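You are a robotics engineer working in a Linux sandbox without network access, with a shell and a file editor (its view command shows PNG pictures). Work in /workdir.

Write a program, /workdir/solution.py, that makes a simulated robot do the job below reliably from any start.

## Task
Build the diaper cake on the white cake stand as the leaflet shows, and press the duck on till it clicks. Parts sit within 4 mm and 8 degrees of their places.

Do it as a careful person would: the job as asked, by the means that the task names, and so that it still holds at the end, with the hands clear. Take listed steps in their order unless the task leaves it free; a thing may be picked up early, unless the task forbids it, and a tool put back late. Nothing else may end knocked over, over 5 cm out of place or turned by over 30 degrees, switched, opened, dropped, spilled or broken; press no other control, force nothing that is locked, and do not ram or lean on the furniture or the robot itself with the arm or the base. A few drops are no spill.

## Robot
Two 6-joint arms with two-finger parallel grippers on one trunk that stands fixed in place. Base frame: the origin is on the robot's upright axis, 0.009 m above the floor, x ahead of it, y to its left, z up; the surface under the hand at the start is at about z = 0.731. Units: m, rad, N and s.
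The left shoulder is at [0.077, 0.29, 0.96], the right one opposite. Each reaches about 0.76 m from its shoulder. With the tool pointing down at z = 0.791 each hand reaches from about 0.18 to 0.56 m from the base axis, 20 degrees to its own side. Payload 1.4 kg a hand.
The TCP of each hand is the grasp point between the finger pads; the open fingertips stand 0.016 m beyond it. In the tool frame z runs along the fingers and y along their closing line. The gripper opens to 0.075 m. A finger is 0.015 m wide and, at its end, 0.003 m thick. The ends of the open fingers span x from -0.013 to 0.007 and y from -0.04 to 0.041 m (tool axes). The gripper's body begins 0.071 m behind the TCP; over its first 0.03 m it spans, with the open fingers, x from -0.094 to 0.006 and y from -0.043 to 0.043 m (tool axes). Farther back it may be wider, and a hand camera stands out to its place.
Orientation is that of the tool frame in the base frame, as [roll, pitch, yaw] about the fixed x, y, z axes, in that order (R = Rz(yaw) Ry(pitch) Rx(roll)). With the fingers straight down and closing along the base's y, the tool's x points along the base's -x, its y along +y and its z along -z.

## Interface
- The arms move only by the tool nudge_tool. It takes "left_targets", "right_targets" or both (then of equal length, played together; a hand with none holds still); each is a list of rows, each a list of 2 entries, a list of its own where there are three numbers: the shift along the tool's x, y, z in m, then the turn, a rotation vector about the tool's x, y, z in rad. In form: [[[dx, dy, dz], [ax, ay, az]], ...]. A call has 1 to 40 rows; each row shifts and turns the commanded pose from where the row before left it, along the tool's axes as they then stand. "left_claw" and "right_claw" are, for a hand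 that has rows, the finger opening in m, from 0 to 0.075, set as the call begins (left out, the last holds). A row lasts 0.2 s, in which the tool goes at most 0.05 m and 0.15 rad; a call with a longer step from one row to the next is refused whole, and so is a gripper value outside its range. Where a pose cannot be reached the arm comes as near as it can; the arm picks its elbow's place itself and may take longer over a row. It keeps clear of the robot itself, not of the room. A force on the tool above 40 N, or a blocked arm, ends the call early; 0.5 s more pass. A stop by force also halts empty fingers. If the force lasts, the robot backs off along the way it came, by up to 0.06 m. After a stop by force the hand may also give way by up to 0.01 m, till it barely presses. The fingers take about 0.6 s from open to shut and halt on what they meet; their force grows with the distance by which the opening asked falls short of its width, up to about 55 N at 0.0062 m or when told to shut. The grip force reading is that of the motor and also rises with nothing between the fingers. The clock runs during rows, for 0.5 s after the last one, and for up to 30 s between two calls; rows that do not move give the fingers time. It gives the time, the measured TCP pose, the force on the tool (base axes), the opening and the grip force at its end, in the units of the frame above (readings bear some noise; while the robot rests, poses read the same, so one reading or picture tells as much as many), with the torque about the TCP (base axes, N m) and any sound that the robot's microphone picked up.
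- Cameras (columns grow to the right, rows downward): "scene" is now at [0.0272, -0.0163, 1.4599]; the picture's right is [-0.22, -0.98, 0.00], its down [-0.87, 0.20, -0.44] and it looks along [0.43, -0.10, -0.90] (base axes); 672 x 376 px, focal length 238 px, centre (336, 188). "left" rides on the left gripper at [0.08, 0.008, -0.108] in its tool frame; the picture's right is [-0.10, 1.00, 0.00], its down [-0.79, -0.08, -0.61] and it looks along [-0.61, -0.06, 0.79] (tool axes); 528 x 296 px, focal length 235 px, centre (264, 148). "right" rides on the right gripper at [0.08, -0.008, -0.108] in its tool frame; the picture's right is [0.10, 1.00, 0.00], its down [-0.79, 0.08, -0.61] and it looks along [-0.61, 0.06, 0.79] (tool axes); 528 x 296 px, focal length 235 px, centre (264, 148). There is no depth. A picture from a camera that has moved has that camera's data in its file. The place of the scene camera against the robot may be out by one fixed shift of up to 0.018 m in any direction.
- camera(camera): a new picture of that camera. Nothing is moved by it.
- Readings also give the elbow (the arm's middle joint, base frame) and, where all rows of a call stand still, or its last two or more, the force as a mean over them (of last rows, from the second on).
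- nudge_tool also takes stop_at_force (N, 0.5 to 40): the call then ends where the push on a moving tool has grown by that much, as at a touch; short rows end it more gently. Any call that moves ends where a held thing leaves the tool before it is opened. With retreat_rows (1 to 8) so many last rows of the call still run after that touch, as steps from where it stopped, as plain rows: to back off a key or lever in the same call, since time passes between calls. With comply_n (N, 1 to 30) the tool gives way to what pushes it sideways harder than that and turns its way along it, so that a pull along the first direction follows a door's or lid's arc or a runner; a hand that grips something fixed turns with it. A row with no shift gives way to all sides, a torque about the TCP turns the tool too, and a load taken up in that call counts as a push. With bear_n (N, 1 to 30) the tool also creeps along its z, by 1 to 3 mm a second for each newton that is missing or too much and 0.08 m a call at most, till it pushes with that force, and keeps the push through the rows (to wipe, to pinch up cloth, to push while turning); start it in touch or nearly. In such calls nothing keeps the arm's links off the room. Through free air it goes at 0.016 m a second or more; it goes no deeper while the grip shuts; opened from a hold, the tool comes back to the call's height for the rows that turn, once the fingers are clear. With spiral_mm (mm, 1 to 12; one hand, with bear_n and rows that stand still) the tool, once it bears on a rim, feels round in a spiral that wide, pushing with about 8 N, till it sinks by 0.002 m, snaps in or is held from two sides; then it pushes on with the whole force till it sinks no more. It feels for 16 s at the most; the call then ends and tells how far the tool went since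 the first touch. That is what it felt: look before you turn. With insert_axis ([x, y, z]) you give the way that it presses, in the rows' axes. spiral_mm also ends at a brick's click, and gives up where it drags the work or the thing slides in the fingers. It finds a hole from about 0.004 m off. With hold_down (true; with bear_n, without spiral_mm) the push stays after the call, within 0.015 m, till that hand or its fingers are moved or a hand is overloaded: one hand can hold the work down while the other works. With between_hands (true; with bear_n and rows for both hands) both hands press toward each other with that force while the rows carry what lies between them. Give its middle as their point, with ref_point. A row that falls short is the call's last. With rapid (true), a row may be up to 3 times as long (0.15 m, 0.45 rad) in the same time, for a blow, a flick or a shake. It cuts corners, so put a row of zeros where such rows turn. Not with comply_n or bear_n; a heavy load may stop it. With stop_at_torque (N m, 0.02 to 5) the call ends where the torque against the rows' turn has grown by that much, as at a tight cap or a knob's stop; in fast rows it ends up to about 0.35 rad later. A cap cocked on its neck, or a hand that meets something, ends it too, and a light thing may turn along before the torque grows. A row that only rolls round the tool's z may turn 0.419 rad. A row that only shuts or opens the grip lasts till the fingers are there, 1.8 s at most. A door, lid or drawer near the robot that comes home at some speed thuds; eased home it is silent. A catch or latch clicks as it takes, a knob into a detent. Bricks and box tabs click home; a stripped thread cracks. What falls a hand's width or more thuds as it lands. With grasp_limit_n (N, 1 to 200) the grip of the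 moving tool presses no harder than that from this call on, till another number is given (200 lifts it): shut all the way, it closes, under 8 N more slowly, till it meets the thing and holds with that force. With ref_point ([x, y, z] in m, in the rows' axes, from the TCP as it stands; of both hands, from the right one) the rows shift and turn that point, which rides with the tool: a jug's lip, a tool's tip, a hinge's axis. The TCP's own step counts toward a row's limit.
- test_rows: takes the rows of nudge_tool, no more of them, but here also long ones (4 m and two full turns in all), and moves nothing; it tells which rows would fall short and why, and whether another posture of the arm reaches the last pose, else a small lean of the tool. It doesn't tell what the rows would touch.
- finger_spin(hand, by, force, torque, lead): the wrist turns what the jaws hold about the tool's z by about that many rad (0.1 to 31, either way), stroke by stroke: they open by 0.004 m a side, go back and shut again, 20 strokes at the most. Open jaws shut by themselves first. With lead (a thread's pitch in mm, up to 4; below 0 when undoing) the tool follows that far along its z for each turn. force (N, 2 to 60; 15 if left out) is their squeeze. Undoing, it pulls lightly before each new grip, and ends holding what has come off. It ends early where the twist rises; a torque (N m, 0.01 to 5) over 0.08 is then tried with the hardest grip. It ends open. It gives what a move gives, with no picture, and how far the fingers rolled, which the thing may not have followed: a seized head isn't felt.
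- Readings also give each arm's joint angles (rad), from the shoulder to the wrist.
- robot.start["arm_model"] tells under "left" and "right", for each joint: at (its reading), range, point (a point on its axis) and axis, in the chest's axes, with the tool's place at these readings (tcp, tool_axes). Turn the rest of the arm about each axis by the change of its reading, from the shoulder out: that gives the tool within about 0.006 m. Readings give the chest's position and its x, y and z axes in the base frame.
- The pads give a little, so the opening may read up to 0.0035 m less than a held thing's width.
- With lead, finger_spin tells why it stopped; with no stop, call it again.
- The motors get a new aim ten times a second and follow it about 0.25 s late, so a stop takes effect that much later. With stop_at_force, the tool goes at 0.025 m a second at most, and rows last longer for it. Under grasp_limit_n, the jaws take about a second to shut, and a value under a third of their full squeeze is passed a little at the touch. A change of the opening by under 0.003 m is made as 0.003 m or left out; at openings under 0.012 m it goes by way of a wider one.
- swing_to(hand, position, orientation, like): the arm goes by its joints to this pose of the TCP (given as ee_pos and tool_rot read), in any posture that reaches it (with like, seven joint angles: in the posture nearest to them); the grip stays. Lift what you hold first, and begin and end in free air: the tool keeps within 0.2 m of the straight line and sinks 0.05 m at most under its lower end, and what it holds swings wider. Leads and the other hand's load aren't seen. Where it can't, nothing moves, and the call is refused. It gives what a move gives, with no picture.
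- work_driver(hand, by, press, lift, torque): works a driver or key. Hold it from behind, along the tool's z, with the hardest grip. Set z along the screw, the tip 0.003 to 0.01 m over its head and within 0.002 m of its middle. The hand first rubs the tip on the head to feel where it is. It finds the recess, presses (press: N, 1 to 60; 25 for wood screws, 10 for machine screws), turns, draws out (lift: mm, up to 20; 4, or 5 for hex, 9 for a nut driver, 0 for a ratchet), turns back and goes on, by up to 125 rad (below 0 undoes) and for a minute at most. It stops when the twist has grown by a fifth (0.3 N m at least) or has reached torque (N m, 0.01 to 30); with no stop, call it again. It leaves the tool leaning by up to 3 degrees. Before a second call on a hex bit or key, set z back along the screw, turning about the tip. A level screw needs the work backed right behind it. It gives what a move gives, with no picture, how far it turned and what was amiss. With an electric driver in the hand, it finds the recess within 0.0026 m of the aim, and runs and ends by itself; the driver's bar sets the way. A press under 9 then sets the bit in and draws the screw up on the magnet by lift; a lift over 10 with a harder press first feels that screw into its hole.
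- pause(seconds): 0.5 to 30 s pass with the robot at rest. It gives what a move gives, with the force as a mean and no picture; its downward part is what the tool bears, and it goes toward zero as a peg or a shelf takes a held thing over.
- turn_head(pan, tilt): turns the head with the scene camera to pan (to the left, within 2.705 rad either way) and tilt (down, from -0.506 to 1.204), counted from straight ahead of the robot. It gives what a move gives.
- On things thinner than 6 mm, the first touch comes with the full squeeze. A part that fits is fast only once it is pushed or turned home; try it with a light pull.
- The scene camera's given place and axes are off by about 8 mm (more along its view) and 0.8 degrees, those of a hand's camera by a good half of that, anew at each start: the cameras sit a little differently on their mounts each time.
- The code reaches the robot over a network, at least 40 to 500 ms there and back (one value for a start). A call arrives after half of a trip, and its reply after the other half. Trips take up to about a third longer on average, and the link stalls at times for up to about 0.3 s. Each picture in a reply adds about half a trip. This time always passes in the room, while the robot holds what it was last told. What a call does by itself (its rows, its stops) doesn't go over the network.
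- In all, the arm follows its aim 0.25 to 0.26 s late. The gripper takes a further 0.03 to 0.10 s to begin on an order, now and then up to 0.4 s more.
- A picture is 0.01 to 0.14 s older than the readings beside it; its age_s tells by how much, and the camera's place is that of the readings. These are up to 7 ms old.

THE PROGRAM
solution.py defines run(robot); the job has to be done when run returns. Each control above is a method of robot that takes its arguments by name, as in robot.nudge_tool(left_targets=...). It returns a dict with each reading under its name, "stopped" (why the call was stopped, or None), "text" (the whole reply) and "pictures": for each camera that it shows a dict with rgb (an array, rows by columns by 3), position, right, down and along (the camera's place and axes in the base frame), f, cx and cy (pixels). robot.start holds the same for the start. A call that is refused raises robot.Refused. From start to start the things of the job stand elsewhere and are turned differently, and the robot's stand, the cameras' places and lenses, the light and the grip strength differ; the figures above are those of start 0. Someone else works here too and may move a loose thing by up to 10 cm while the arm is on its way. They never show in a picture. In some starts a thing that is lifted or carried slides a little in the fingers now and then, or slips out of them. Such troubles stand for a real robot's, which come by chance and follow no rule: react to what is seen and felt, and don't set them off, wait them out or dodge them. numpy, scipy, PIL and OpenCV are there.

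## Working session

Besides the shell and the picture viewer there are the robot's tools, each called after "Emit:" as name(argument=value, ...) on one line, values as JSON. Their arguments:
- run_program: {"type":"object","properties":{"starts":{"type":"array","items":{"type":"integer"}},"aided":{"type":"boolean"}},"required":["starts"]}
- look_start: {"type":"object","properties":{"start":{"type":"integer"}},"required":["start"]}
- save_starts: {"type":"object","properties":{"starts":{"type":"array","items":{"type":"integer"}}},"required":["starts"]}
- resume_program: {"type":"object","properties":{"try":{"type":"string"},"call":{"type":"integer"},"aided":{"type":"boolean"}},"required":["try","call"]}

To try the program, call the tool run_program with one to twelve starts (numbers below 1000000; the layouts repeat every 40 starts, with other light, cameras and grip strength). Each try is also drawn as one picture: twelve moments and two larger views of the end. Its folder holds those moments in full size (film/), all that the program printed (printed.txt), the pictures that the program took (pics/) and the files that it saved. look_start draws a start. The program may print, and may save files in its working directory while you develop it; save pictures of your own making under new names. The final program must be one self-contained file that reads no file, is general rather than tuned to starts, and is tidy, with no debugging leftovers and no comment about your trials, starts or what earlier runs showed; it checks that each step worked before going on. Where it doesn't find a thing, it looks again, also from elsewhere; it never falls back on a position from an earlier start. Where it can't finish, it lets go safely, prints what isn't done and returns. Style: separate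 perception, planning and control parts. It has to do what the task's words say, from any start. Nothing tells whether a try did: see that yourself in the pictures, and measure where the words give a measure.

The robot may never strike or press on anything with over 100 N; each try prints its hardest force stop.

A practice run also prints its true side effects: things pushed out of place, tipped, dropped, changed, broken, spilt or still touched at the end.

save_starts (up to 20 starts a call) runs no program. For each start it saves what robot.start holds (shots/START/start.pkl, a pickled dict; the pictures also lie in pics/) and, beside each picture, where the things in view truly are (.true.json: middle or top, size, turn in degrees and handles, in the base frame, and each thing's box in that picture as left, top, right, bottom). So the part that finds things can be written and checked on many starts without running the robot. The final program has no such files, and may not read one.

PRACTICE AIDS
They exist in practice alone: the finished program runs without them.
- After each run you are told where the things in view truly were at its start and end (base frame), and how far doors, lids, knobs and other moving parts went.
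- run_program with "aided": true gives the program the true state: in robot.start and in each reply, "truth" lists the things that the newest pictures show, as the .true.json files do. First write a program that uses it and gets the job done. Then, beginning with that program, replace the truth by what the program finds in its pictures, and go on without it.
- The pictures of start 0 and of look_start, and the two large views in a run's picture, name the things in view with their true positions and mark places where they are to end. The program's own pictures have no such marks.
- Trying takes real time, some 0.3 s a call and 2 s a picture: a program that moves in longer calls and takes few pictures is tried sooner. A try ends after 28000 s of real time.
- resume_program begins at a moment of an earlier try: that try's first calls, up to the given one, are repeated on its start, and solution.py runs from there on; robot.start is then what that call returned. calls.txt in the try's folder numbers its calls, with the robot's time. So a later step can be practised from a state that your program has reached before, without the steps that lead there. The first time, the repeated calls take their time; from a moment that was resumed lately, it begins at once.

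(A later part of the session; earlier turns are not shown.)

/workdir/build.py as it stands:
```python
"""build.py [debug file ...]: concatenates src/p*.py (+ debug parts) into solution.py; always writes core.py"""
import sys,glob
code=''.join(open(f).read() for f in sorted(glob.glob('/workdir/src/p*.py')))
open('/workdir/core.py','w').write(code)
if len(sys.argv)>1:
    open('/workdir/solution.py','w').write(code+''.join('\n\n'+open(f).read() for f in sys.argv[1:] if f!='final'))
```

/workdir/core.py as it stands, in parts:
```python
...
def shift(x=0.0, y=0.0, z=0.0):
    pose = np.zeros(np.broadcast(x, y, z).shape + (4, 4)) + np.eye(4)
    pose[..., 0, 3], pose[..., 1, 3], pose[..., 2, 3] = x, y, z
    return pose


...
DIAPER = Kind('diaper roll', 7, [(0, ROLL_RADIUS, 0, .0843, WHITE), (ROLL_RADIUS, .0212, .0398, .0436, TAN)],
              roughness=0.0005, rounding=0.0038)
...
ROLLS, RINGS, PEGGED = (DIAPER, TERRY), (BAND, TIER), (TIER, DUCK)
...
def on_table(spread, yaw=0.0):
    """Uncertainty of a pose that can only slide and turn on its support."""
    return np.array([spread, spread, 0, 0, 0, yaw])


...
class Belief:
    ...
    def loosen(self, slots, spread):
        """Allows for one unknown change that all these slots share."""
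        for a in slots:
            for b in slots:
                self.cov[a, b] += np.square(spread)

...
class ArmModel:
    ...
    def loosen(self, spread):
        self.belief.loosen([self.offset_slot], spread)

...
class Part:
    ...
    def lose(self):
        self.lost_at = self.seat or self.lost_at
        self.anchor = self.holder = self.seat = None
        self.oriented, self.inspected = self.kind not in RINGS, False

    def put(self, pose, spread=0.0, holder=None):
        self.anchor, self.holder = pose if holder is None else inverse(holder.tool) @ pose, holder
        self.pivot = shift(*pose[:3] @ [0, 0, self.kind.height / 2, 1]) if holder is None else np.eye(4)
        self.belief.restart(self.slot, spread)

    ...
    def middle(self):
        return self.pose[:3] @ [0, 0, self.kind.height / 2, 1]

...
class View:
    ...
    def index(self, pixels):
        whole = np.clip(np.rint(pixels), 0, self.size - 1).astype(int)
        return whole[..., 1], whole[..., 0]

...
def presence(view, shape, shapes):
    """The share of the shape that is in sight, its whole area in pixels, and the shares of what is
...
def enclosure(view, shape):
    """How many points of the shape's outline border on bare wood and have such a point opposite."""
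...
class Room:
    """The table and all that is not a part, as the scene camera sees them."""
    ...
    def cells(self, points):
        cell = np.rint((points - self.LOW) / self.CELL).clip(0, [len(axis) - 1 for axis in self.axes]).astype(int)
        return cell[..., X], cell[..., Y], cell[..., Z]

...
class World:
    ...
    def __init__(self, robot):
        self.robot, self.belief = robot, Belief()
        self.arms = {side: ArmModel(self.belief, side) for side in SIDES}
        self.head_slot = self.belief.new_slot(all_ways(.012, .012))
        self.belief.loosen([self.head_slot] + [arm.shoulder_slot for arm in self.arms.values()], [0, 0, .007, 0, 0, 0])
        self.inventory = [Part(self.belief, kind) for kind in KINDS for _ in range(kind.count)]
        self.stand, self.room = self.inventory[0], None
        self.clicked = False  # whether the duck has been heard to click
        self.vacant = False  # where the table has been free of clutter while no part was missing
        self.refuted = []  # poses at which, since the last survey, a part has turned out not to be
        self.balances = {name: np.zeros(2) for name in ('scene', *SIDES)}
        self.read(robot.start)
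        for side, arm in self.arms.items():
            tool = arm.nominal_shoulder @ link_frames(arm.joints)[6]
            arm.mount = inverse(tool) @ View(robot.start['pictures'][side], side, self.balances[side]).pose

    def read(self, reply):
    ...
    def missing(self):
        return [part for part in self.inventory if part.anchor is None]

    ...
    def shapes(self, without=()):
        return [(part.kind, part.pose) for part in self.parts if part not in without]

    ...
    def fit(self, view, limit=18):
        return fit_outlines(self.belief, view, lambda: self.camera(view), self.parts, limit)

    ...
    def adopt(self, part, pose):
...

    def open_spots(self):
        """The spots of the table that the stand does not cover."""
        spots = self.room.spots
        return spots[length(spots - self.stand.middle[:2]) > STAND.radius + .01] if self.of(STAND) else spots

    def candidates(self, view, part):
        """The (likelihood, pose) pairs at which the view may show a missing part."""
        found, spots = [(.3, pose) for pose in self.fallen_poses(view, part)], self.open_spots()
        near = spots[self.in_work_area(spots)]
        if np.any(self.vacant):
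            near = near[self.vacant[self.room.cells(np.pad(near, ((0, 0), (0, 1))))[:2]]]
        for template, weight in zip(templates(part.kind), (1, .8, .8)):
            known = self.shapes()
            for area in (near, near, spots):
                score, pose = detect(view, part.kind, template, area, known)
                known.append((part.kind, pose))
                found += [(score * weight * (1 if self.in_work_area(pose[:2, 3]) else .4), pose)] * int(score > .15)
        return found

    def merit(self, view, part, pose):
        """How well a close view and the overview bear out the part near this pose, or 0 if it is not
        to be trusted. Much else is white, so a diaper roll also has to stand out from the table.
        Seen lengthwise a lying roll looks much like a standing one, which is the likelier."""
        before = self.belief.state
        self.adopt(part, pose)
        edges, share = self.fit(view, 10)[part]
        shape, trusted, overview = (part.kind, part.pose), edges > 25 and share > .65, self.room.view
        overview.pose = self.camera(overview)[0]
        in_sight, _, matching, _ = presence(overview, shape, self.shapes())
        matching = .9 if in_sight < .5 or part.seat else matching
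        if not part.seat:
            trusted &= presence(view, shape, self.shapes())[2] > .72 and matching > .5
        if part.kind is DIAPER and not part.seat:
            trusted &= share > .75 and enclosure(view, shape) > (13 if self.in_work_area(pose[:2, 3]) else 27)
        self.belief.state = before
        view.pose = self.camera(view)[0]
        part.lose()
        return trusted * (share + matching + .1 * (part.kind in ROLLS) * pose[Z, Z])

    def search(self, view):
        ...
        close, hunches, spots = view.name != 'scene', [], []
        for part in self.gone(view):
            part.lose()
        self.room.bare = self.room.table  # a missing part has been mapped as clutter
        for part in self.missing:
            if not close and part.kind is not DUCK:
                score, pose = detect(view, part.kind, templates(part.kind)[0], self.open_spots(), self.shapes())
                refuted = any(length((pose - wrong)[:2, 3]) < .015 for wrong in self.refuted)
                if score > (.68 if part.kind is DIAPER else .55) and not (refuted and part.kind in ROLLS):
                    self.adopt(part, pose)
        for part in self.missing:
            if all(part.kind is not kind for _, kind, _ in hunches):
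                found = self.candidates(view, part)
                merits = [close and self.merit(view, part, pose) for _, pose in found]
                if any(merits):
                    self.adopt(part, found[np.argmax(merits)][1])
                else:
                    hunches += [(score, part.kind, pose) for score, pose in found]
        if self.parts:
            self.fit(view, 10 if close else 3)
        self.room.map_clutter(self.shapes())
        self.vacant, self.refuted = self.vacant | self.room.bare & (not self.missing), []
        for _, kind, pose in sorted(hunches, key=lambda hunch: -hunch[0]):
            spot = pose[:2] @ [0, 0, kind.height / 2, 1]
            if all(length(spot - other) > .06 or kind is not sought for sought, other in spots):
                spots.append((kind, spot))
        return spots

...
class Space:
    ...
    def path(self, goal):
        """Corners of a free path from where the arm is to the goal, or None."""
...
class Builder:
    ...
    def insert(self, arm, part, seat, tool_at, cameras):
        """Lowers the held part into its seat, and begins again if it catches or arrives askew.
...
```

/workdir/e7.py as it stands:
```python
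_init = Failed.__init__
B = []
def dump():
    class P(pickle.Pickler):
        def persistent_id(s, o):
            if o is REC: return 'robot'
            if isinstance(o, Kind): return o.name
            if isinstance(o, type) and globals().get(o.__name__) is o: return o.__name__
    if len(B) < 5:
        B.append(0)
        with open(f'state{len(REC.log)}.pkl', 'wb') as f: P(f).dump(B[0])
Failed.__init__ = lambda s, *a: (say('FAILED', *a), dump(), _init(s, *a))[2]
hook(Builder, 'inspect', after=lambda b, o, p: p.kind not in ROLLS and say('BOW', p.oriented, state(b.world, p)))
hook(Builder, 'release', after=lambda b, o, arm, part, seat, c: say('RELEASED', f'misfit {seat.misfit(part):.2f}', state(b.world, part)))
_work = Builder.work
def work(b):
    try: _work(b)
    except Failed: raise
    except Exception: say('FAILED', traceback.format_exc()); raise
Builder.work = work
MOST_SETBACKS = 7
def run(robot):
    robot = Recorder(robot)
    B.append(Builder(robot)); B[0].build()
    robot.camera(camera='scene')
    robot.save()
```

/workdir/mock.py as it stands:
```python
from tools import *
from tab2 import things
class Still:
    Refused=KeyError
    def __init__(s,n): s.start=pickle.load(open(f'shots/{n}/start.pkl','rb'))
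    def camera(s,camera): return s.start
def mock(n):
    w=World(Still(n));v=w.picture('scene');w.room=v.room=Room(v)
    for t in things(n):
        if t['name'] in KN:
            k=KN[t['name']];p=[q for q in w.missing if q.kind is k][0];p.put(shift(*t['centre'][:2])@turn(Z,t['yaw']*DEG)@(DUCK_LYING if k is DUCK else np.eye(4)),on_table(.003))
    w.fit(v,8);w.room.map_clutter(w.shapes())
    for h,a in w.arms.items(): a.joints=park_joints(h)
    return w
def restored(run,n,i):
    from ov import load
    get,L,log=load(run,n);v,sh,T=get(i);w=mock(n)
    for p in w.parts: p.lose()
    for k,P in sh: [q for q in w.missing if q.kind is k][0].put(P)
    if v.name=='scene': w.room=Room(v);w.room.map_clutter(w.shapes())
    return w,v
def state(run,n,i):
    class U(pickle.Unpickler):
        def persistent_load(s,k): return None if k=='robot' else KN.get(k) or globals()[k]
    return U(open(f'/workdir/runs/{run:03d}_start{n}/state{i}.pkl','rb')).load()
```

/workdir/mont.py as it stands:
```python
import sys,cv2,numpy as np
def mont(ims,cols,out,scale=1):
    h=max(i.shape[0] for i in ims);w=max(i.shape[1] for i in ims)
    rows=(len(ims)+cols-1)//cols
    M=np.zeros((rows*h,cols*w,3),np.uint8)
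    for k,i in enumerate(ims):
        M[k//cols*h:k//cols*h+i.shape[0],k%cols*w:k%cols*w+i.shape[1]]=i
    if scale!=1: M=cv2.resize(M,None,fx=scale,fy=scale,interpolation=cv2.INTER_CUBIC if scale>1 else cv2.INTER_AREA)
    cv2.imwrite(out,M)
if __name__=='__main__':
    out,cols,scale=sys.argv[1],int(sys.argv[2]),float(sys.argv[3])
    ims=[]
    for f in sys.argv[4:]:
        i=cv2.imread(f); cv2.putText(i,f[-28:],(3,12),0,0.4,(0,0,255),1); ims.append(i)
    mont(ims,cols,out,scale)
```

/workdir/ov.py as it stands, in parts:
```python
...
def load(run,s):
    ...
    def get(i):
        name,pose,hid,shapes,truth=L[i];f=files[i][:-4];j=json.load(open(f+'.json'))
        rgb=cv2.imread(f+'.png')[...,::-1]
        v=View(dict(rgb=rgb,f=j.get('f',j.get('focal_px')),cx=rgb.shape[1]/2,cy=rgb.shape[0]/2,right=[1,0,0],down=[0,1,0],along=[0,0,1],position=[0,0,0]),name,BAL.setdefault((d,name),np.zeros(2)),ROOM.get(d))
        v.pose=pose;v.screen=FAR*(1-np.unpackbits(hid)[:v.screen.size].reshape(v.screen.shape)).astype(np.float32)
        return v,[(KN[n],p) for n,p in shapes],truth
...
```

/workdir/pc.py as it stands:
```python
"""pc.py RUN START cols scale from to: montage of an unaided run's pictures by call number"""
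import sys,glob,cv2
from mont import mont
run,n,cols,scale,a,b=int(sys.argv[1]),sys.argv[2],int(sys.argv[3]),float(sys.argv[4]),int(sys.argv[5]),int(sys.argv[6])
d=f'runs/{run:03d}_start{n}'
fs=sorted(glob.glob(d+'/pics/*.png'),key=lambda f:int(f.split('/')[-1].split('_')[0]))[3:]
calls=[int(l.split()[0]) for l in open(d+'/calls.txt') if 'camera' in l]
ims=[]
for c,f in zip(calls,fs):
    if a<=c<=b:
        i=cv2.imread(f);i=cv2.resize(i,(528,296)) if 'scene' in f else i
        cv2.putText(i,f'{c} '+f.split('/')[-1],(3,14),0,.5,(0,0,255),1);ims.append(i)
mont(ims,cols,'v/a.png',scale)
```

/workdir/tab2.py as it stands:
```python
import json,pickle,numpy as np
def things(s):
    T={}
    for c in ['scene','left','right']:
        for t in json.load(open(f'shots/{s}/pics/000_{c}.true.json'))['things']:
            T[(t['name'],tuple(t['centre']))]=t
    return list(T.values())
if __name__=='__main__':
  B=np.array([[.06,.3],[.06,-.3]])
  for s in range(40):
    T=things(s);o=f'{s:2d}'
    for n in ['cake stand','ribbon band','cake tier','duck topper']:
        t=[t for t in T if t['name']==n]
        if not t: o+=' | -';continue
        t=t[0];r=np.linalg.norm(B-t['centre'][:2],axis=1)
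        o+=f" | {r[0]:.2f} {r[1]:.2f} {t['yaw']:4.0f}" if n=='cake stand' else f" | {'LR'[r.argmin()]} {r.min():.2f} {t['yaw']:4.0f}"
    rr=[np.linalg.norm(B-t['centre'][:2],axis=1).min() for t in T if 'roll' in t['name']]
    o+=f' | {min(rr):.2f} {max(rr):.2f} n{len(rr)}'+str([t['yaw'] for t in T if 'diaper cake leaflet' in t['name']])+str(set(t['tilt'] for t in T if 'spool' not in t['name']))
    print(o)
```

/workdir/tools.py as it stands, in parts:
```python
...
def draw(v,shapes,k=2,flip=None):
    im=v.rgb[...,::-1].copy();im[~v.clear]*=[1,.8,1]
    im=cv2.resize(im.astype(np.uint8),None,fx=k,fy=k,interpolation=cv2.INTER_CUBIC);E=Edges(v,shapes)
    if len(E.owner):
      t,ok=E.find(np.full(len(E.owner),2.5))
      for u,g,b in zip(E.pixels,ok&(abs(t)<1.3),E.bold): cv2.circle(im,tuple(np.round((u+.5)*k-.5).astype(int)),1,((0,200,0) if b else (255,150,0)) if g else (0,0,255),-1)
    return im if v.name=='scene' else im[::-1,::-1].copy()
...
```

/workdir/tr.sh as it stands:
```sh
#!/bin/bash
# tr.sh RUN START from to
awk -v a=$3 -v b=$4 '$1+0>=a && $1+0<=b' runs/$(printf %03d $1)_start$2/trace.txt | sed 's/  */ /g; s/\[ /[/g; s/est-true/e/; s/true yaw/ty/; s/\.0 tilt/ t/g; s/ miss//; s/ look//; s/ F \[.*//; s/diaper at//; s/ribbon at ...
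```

```bash
cd /workdir && cat > t_m56.py <<'E'
from mock import *
from ov import load
run,n,i,first=map(int,sys.argv[1:5]);calls=list(map(int,sys.argv[5:]))
b=state(run,n,i);w=b.world;get,L,log=load(run,n)
w.vacant=False
v0,sh,T=get(first);w.room=Room(v0);ims=[]
for c in calls:
    v,sh,T=get(c);v.room=w.room
    for p in w.parts: p.lose();p.lost_at=None
    for k,P in sh: [q for q in w.missing if q.kind is k][0].put(P,on_table(.001))
    w.room.bare=w.room.table
    w.read([o for n_,k,o in log[:c] if n_!='camera'][-1])
    if v.name in w.arms: w.arms[v.name].loosen(.01)
    w.fit(v,18)
    part=w.missing[-1]
    for sc,pose in w.candidates(v,part):
        before=w.belief.state
        w.adopt(part,pose);e,s=w.fit(v,10)[part];shape=(part.kind,part.pose)
        info=(part.middle.round(3),round(pose[2,2],1),e,round(s,2),np.round(presence(v,shape,w.shapes()),2),np.round(presence(w.room.view,shape,w.shapes()),2),round(enclosure(v,shape),1))
        if len(ims)<calls.index(c)+1: ims.append(draw(v,w.shapes(),1.5))
        w.belief.state=before;v.pose=w.camera(v)[0];part.lose()
        print(c,round(sc,2),*info,round(w.merit(v,part,pose),2))
mont.mont(ims,2,'v/a.png')
E
python t_m56.py 52 1056 210 11 25 39 58
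```

```text
25 0.77 [ 0.2  -0.14  0.04] 1.0 20 1.0 [   1.   1743.21    0.97    0.01] [  0.84 307.56   0.93   0.07] 17.6 0.0
25 0.24 [0.18 0.16 0.04] 1.0 2 0.87 [   0.89 2547.66    0.98    0.  ] [  1.   235.18   0.01   0.99] 0.0 0.0
25 0.17 [0.18 0.16 0.04] 1.0 3 1.0 [   0.87 2540.97    0.98    0.01] [  1.   234.3    0.01   0.99] 0.3 0.0
25 0.27 [ 0.18 -0.12  0.02] 0.0 23 0.79 [   1.   2068.26    0.67    0.1 ] [  1.   371.49   0.     1.  ] 14.1 0.0
25 0.15 [0.2  0.19 0.02] 0.0 2 0.5 [   0.64 2222.06    0.97    0.03] [  1.   381.66   0.01   0.99] 0.0 0.0
39 0.5 [ 0.2  -0.14  0.04] 1.0 20 1.0 [   1.   2021.88    0.9     0.04] [  1.   227.54   0.     1.  ] 8.0 0.0
39 0.47 [ 0.64 -0.04  0.04] 1.0 37 0.7 [   1.   1615.98    0.97    0.03] [  1.   388.9    0.96   0.  ] 8.4 0.0
39 0.24 [ 0.79 -0.08  0.04] 1.0 14 0.47 [   1.   1940.98    1.      0.  ] [  1.   441.14   0.97   0.  ] 0.0 0.0
39 0.4 [ 0.66 -0.04  0.02] 0.0 39 0.74 [   1.   1725.25    0.98    0.01] [  1.   449.52   0.96   0.  ] 7.0 0.0
39 0.34 [0.66 0.06 0.02] 0.0 30 0.65 [   0.98 2320.69    0.87    0.  ] [  1.   464.73   0.96   0.  ] 0.4 0.0
39 0.22 [0.72 0.05 0.02] 0.0 26 0.52 [   1.   2332.68    0.99    0.  ] [  0.93 467.98   0.97   0.  ] 2.0 0.0
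58 0.38 [ 0.2  -0.14  0.04] 1.0 19 0.98 [   0.39 1925.82    0.89    0.08] [  1.   227.54   0.     1.  ] 6.1 0.0
58 0.29 [ 0.18 -0.13  0.02] 0.0 21 1.0 [   0.44 1782.94    0.87    0.09] [  1.   374.26   0.     1.  ] 5.9 0.0
58 0.21 [0.42 0.2  0.02] 0.0 9 0.97 [   0.66 1864.44    0.68    0.01] [  0.94 424.15   0.05   0.63] 3.6 0.0
```

View /workdir/v/a.png

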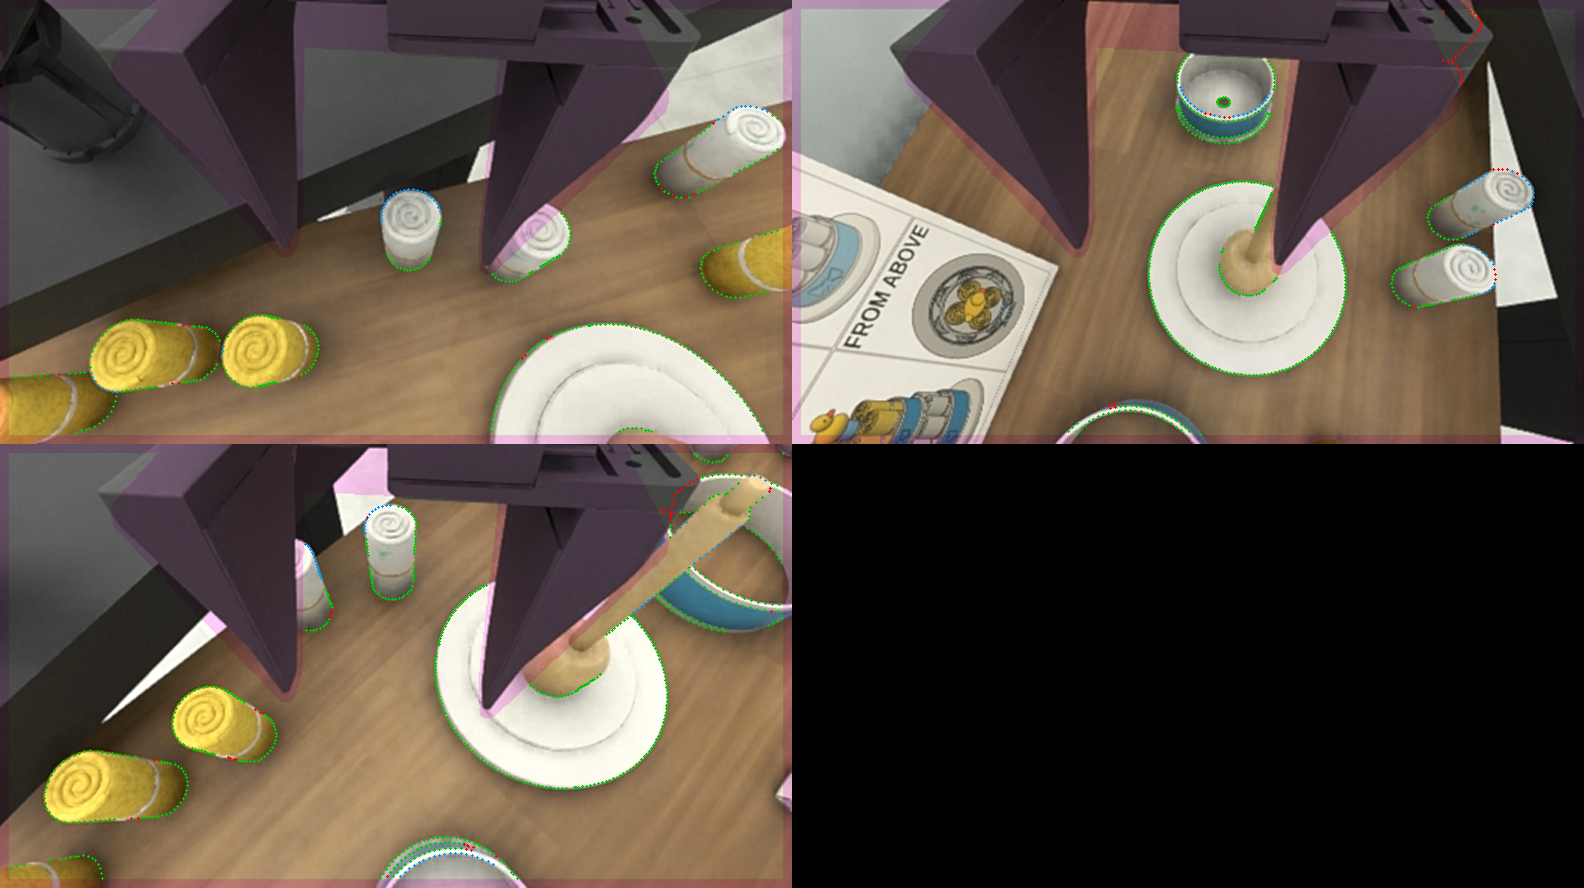

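```bash
cd /workdir && cat > /tmp/e.py <<'E'
import sys; sys.path.insert(0,'/workdir'); from ed import *
sub('p2', """        self.vacant = False  # where the table has been free of clutter while no part was missing
""", """        self.vacant = False  # where the table has ever been seen free of clutter
""")
sub('p2', """        if np.any(self.vacant):
            near = near[self.vacant[self.room.cells(np.pad(near, ((0, 0), (0, 1))))[:2]]]
""", "")
sub('p2', """for area in (near, near, spots):""", """for area in (near[self.was_vacant(near)], near, spots):""")
sub('p2', """self.vacant | self.room.bare & (not self.missing), []""", """self.vacant | self.room.bare, []""")
sub('p2', """    def open_spots(self):
""", """    def was_vacant(self, spots):
        vacant = self.vacant if np.any(self.vacant) else self.room.table
        return vacant[self.room.cells(shift(*spots.T)[..., :3, 3])[:2]]

    def open_spots(self):
""")
sub('p2', """                if score > (.68 if part.kind is DIAPER else .55) and not (refuted and part.kind in ROLLS):
""", """                least = .55 if part.kind is not DIAPER else .68 if self.was_vacant(pose[:2, 3]) else .8
                if score > least and not (refuted and part.kind in ROLLS):
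""")
sub('p2', """        shape, trusted, overview = (part.kind, part.pose), edges > 25 and share > .65, self.room.view
""", """        shape, overview = (part.kind, part.pose), self.room.view
        trusted = edges > 15 and share > (.65 if edges > 25 else .92)
""")
E
python /tmp/e.py; python build.py >/dev/null; python pc.py 52 1055 4 0.75 511 548; cp v/a.png v/b.png; python pc.py 52 1055 4 0.75 120 131;  ./tr.sh 52 1055 546 600 | grep -v " all " | cut -c1-150 | head -30
```

```text
546 FAILED the diaper roll is no longer where it was
555 settle [0.8 -0.2 3.7]
556 glide [2.2 -0.2 5.8] z 44
557 glide [1. 2.7 -1.2] z 44
558 glide [-2.1 0. -11. ] z 93
571 settle [-0.8 -1.1 1.1]
572 glide [2. 0.2 2.4] z 36
573 glide [3.2 5.3 5.6] z 36
574 glide [0.4 1.1 -0.7] z 92
583 settle [0.5 -0.9 1.7]
584 glide [1.5 -0.7 3.4] z 36
585 glide [5.7 0.9 5.8] z 36
586 glide [-0.2 0.2 -0.9] z 92
593 settle [1.6 0. 1.9]
594 glide [0.7 1.2 3.1] z 34
595 glide [2.7 0.9 3.6] z 34
596 glide [-1.1 -0.5 -4.6] z 88
598 GONE [('terry roll', [0.61, -0.13, 0.04], [0.9, 249.45, 0.19, 0.45])]
```

View /workdir/v/b.png

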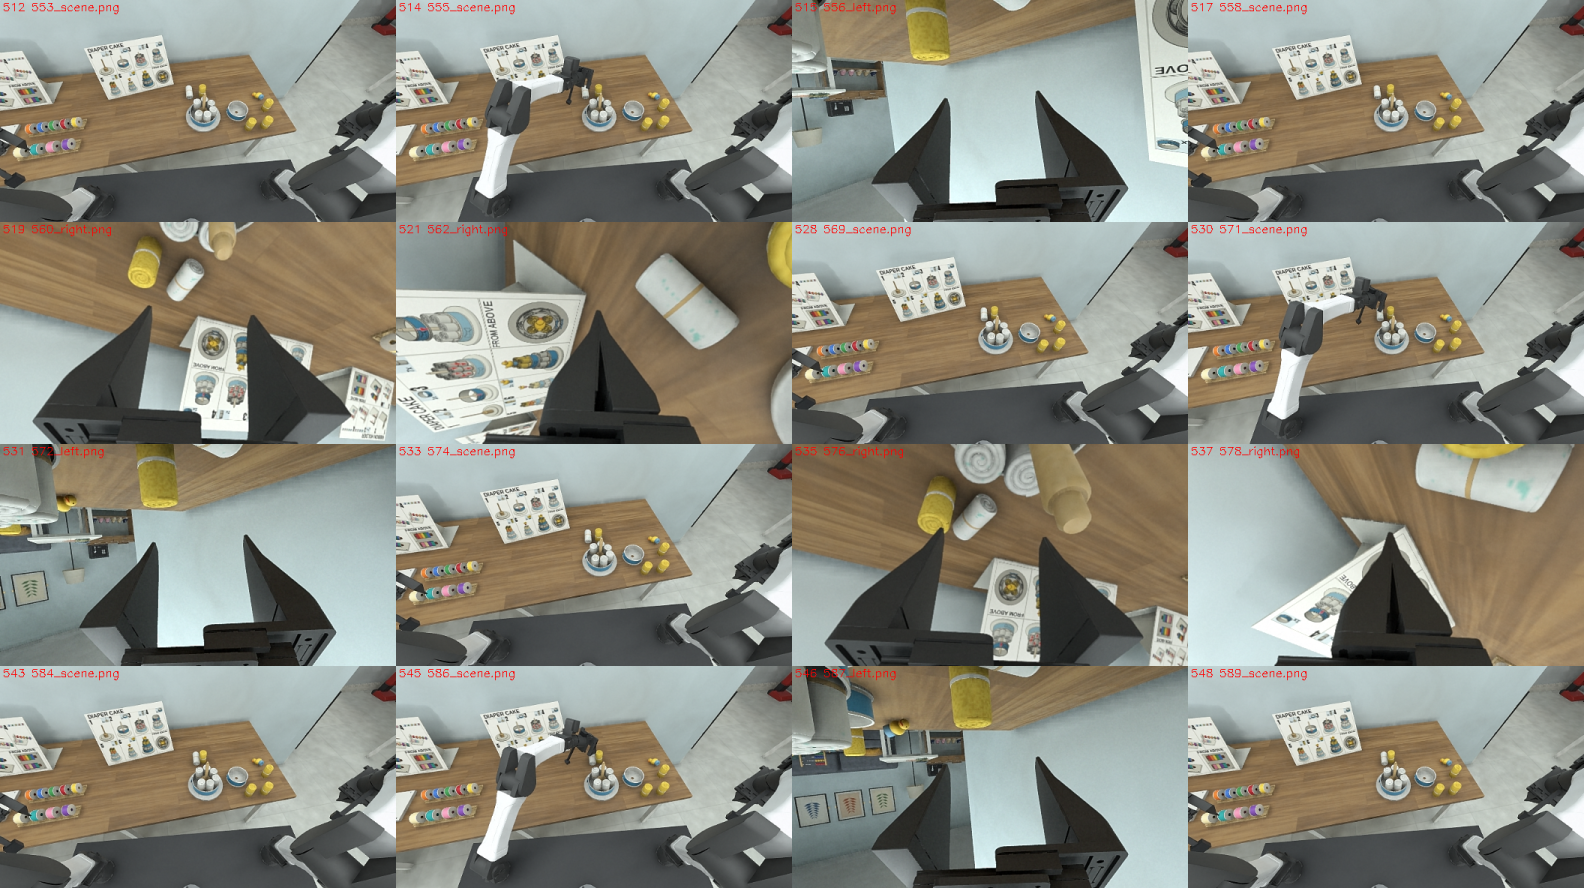

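```bash
cd /workdir && cat src/p3*.py | sed -n 290,560p
```

```text
    def turned(self, rotation):
        """The same place with the part facing another way."""
        seat = copy.copy(self)
        seat.local = self.local @ rotation
        return seat

    @property
    def pose(self):
        return self.local if self.stand is None else self.stand.pose @ self.local

    def misfit(self, part):
        """How far the part is from here, as a share of what the task allows."""
        off = inverse(self.pose) @ part.pose
        angle = np.arccos(min(off[Z, Z], 1)) if self.kind in ROLLS else length(rotation_vector(off))
        middle = np.array([[0, 0, self.kind.height / 2]])
        return max(length(carry(off, middle) - middle)[0] / ALLOWED_SHIFT, angle / ALLOWED_TURN)

    def rate(self, space, tools, tightest=0.001):
        """The cost of setting a part down here with these tool poses in its frame, by way of release."""
        releases = RELEASES if self.kind in ROLLS and self.stand else RELEASES[:1]
        gap, hover = GRIPS[self.kind].width + .006, np.array([0, 0, self.hover])
        way_in = [shift(*offset) @ self.pose @ tools
                  for offset in (self.approach, (self.approach + hover) / 2, hover, hover / 2)]
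        above = space.rate(np.array(way_in if self.stand else way_in[:1]), gap, tightest)
        costs = np.full((len(releases),) + above.shape, np.inf)
        able = np.isfinite(above)
        for cost, (release, extra) in zip(costs, releases):
            down = space.rate((self.pose @ release @ tools[able])[None], gap, tightest)
            cost[able] = np.maximum(above[able], down) + extra
            able &= cost > above + extra + .5
        return costs

    def hemmed_in(self, world):
        return all(np.isinf(self.grasp_costs(Space(world, model))).all() for model in world.arms.values())

    def grasp_costs(self, space):
        """The cost of setting a part down here, for each of its kind's grasps."""
        costs = self.rate(space, GRIPS[self.kind].tools).min(0)
        return np.broadcast_to(costs.min(1, keepdims=True), costs.shape) if self.kind in ROLLS else costs


def cake_seats(stand, phase):
    """The leaflet's places, step by step, with the whole cake turned by phase on the round stand."""
    def on_axis(kind, z, hover):
        return [Seat(kind, shift(z=z) @ turn(Z, phase), (0, 0, PEG_TOP + .022 - z), hover, stand, .0006)]

    def in_ring(kind, z, radius, first):
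        return [Seat(kind, turn(Z, angle) @ shift(radius, 0, z), circle(.02, .06, angle), .053, stand, .001)
                for angle in phase + first + round_angles(kind.count)]

    tier = DISC_TOP + ROLL_HEIGHT
    return {BAND: on_axis(BAND, PLATE_TOP, .016), DIAPER: in_ring(DIAPER, DISC_TOP, .0497, 90 * DEG),
            TIER: on_axis(TIER, tier, PEG_TOP + .005 - tier), TERRY: in_ring(TERRY, tier + TIER_FLOOR, .031, 45 * DEG),
            DUCK: on_axis(DUCK, DUCK_SEAT, PEG_TOP + .005 - DUCK_SEAT)}


def ring_order(world, seats):
    """The cost and the best order of the free seats of a ring of rolls: those set first hinder the hand."""
    kind, count, foot = seats[0].kind, len(seats), shift(*seats[0].stand.pose[:3, 3])
    wall = (BAND, foot @ shift(z=PLATE_TOP)) if kind is DIAPER else (TIER, foot @ shift(z=DISC_TOP + ROLL_HEIGHT))
    loose = np.array([part.middle for part in world.of(kind) if not part.seat] or [world.stand.middle])
    free = frozenset(i for i in range(count) if all(part.seat is not seats[i] for part in world.parts))

    @functools.lru_cache(None)
    def grasp_costs(i, *taken):
        costs = []
        for model in world.arms.values():
            space = Space(world, model)
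            space.shapes = [(STAND, foot), wall] + [(kind, seats[j].pose) for j in taken]
            beyond = np.mean(length(loose - model.shoulder[:3, 3]) > .68)
            setting = seats[i].rate(space, GRIPS[kind].tools).min(0)
            costs.append(setting + GRIPS[kind].costs + SET_DOWN_COST * beyond ** 3)
        return np.array(costs)

    @functools.lru_cache(None)
    def best(left):
        """The cost and the order of filling these seats when all others are taken."""
        options = []
        for i in left:
            here = np.max([grasp_costs(i, j) for j in range(count) if j not in left] or [grasp_costs(i)], 0).min()
            cost, order = best(left - {i})
            options.append((min(here, HOPELESS) + cost, (i,) + order))
        return min(options, default=(0, ()))

    return best(free)


def clear_hold(space, pose, planned, seen):
    """A part's pose in the hand as it is seen, but turned back toward the planned one as far as it
    takes to keep the hand clear of things when the part is brought to this pose."""
    back = rotation_vector(planned @ inverse(seen))
    holds = np.array([displaced(seen, np.r_[0, 0, 0, share * back]) for share in np.linspace(0, 1, 7)])
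    clear = space.clearance(space.model.solve(pose @ inverse(holds)))
    return holds[np.argmax(clear > min(clear[-1], 0) - .002)]


def pre_grasp(tools):
    """Where the open hand waits and looks before it goes to these grasps."""
    return shift(z=.04) @ tools @ shift(z=-.018)


def opening_for(part):
    """How far the fingers open for a part: less in the cake and close to the robot."""
    grip = GRIPS[part.kind]
    return min(grip.opening, grip.width + (.009 if part.seat else .012 + max(part.middle[X] - .2, 0)))


BLADE = np.array([.0072, 0, -.002])  # the point on the shut fingers' edge that presses the duck
PRESSES = (shift(-.0115, 0, .0456) @ turn(Z, np.add.outer([-90, 90], np.arange(-20, 21, 10)).ravel() * DEG)
           @ pointing(0, np.array([[84], [90], [96]]) * DEG) @ shift(*-BLADE)).reshape(-1, 4, 4)


def plan_press(world, pose):
    """The cost, the arm and the tool pose in the duck's frame for pressing on the duck's back."""
    tools = pose @ PRESSES
    ways = np.array([shift(z=.035) @ tools, tools])
    costs = np.array([Space(world, model, without=world.of(DUCK)).rate(ways, 0, .002)
                      for model in world.arms.values()]) + 10 * PRESSES[:, X, Z] ** 2 + 30 * PRESSES[:, Z, Z] ** 2
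    arm, best = np.unravel_index(costs.argmin(), costs.shape)
    return costs.min(), list(world.arms)[arm], PRESSES[best]


def rakes(part, aim):
    """Ways to put the shut fingertips into a ring or over anything else, reaching out in this direction:
    the opening, the tool poses stage by stage, and the costs."""
    first, highest = (.02 - part.kind.radius, .035) if part.kind in RINGS else (.004, .051)
    out, z, pitch, roll = grid(first + np.arange(0, .041, .005), np.arange(.02, highest, .002),
                               np.arange(40, 86, 4) * DEG, np.array([0, -50, 50, -90, 90]) * DEG).T
    tools = (shift(*part.middle[:2]) @ turn(Z, aim) @ shift(out, 0, z) @ pointing(0, pitch)
             @ turn(Z, roll) @ shift(z=-.016))
    return 0, np.array([shift(z=.04) @ tools, tools]), 400 * z + 2 * pitch - 100 * out * (part.kind not in RINGS)


def nips(duck, aim):
    """Like rakes, but surer: ways to slide the open fingertips round the duck's head or socket."""
    socket, up, past, yaw, pitch, roll = grid([0, 1], [0, .002, .004], [-.002, .002, .006], [-.2, 0, .2],
                                              np.arange(48, 76, 3) * DEG, np.arange(-105, 106, 15) * DEG).T
    centres = carry(duck.pose, np.where(socket[:, None], [0, 0, .008], DUCK.eggs[1][0][:3, 3]))
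    tools = shift(*centres.T) @ shift(z=up) @ pointing(aim + yaw, pitch) @ turn(Z, roll) @ shift(z=past - .016)
    askew = socket * (tools[:, :3, Y] @ duck.pose[:3, Z])
    costs = np.where(abs(askew) < .3, 40 * askew ** 2 + 300 * up - 1000 * past - 15, np.inf)
    return .042, tools @ shift(z=np.array([[-.04], [-.02], [-.01], [0]])), costs


class Draw(NamedTuple):
    """How a part that is too far for a grasp is drawn nearer."""
    cost: float
    side: str
    opening: float
    stages: np.ndarray  # tool poses in the part's frame, up to the touch
    stroke: np.ndarray


def plan_draw(world, part):
    model = min(world.arms.values(), key=lambda model: length(part.middle - model.shoulder[:3, 3]))
    away = part.middle - model.shoulder[:3, 3]
    by_cake, draws = Space(world, model, without=set(world.parts) - set(world.cake)), []
    for ways in (rakes, nips) if part.kind is DUCK else (rakes,):
        opening, stages, reaching = ways(part, heading(away))
        reaching += Space(world, model).rate(stages, opening) if length(away[:2]) > .55 else np.inf
        stages, reaching = stages[:, np.argsort(reaching)[:1000]], np.sort(reaching)[:1000]
        for far, extra in ((.08, 0), (.05, 3), (.025, 8)):
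            stroke = circle(-far * (1.6 if opening else 1), 0, heading(away))
            drawing = np.array([shift(*stroke / 2) @ stages[-1], shift(*stroke) @ stages[-1]])
            costs = reaching + Space(world, model, without=[part]).rate(drawing, opening) + extra
            for i in np.argsort(costs)[:200]:
                clear = by_cake.clearance(model.solve(drawing[:, i]), opening, floor=-1).min()
                cost = costs[i] + 30 * np.exp(-max(clear, 0) / .008)
                draws.append(Draw(cost, model.side, opening, inverse(part.pose) @ stages[:, i], stroke))
    return min(draws, key=lambda draw: draw.cost)


class Transfers:
    """The ways to bring a part to a seat, if need be by setting it down and taking it anew."""

    def __init__(self, world, part, without=(), brush=0.0):
        self.world, self.part, self.grip = world, part, GRIPS[part.kind]
        self.spaces = [Space(world, model, [part, *without], brush=brush) for model in world.arms.values()]
        tools = part.pose @ self.grip.tools
        self.take = np.array([space.rate(np.array([pre_grasp(tools), tools]), opening_for(part), .0015)
                              for space in self.spaces]) + self.grip.costs + 20 * tools[..., Z, Y] ** 2

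    def free_spots(self):
        """Places on the table, spread over the arms' easy reach, with room for the part."""
        room, kind = self.world.room, self.part.kind
        clear = room.free - .01
        for other, pose in self.spaces[0].shapes:
            middle = (pose @ shift(z=other.height / 2))[:2, 3]
            clear = np.minimum(clear, length(room.spots - middle) - (other.radius if pose[Z, Z] > .9 else other.size))
        spots, clear = room.spots[clear > kind.radius + .025], clear[clear > kind.radius + .025]
        chosen = [] if self.part.seat or self.part.holder else [self.part.middle[:2]]
        for wish in grid([.27, .38, .49], [0, -.12, .12, -.25, .25, -.4, .4]) if len(spots) else []:
            spot = spots[np.argmin(length(spots - wish) - 2 * np.minimum(clear - kind.radius, .07))]
            if all(length(spot - other) > .05 for other in chosen):
                chosen.append(spot)
        return chosen

    def turned_seats(self, seat, rest):
        """The seat in all its turns, and what each grasp of each arm costs there."""
        tools = turn(Z, TURNS) @ rest @ self.grip.tools[:, :1]
        way_in = seat.pose @ np.array([pre_grasp(tools), tools])
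        costs = np.array([np.maximum(seat.rate(space, tools)[0], space.rate(way_in, self.grip.opening, .003))
                          for space in self.spaces])
        if self.part.kind in ROLLS:
            return [(seat, costs.min(-1, keepdims=True))]
        return [(seat.turned(turn(Z, yaw) @ rest), np.roll(costs, -k, -1)) for k, yaw in enumerate(TURNS)]

    def table_stops(self):
        return [(seat, costs + 30 * self.world.room.brink(np.r_[spot, 0], .2)) for spot in self.free_spots()
                for seat, costs in self.turned_seats(Seat(self.part.kind, shift(*spot)), resting(self.part))]

    def plan(self, goals, directly=False):
        """The whole cost of the best way to one of these seats, and its first move: arm, grasp and seat."""
        leave = np.array([[seat.grasp_costs(space) for space in self.spaces] for seat in goals])
        targets, leave, stops = np.array(goals)[leave.argmin(0)], leave.min(0), []
        if not directly and (self.take + leave).min() > self.take.min() + leave.min() + SET_DOWN_COST:
            stops += self.table_stops
            if goals[0].stand and self.part.kind not in ROLLS:
                stops += [(seat, costs + SET_DOWN_COST) for seat, costs in self.turned_seats(goals[0], np.eye(4))]
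        seats, costs = np.array([seat for seat, _ in stops]), np.array([costs for _, costs in stops])
        for _ in range(3 if stops else 0):
            onward = costs + (costs + self.grip.costs + leave).min((1, 2, 3), keepdims=True) + SET_DOWN_COST
            targets = np.where(onward.min(0) < leave, seats[onward.argmin(0)], targets)
            leave = np.minimum(leave, onward.min(0))
        best = np.unravel_index((self.take + leave).argmin(), leave.shape)
        return (self.take + leave)[best], self.spaces[best[0]].model.side, self.grip.tools[best[1:]], targets[best]


def choose_top(world, roll):
    """A roll's ends are alike: of a lying one, that which is easier to grasp becomes the top."""
    def cost(anchor):
        roll.anchor = anchor
        return Transfers(world, roll, brush=BRUSH).take.min()

    roll.anchor = min([roll.anchor, roll.anchor @ shift(z=roll.kind.height) @ turn(X, np.pi)], key=cost)


def choose_phase(world):
    """The turn of the whole cake at and near which its parts are easiest to set."""
    band = Transfers(world, world.of(BAND)[0])
    duck = Transfers(world, world.of(DUCK)[0], [part for part in world.parts if part is not world.stand])
    if not np.isfinite(duck.take).any():  # it will be drawn nearer
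        duck.take = np.min([duck.take] + [costs for _, costs in duck.table_stops], 0) + duck.grip.costs

    def cost(kind, phase):
        seats = cake_seats(world.stand, phase)[kind]
        if kind in ROLLS:
            return ring_order(world, seats)[0]
        if kind is BAND:
            return .2 * min(band.plan(seats)[0], HOPELESS)
        return 3 * min(duck.plan(seats)[0] + plan_press(world, seats[0].pose)[0], HOPELESS)

    phases, costs = round_angles(360), 0
    for kind, count in ((BAND, 36), (DIAPER, 10), (TERRY, 5), (DUCK, 36)):
        samples = round_angles(count) / kind.count
        costs += np.interp(phases, samples, [cost(kind, each) for each in samples], period=2 * np.pi / kind.count)
    return phases[ndimage.gaussian_filter1d(costs, 3, mode='wrap').argmin()]
```

```bash
cd /workdir && for r in $(ls runs | cut -d_ -f1 | sort -u | awk '$1>=24'); do n=$(ls -d runs/${r}_* | wc -l); echo -n "$r n=$n: "; cat runs/${r}_*/printed.txt 2>/dev/null | grep -o "the [a-z]* [a-z]* has slipped" | sort | uniq -c | awk '{printf "%s %s; ", $1, $3}'; echo -n " built=$(cat runs/${r}_*/printed.txt | grep -c 'is built')"; echo; done
```

```text
024 n=12: 1 duck;  built=10
025 n=12:  built=11
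026 n=12: 1 terry;  built=11
028 n=12:  built=11
029 n=12:  built=11
030 n=12: 1 duck;  built=9
031 n=1:  built=0
032 n=1:  built=0
033 n=1:  built=0
034 n=1:  built=0
035 n=1:  built=0
036 n=1:  built=0
037 n=1:  built=0
038 n=1:  built=0
039 n=1:  built=0
040 n=1:  built=0
041 n=1:  built=0
042 n=6:  built=0
043 n=1:  built=0
044 n=5:  built=0
045 n=12:  built=10
046 n=1:  built=0
047 n=1:  built=0
049 n=4: 1 diaper;  built=2
050 n=3:  built=0
051 n=8:  built=0
052 n=8:  built=0
```

```bash
cd /workdir && python build.py dbg.py e7.py && rm -rf src_v7 && cp -r src src_v7
```

```text
(no output)
```

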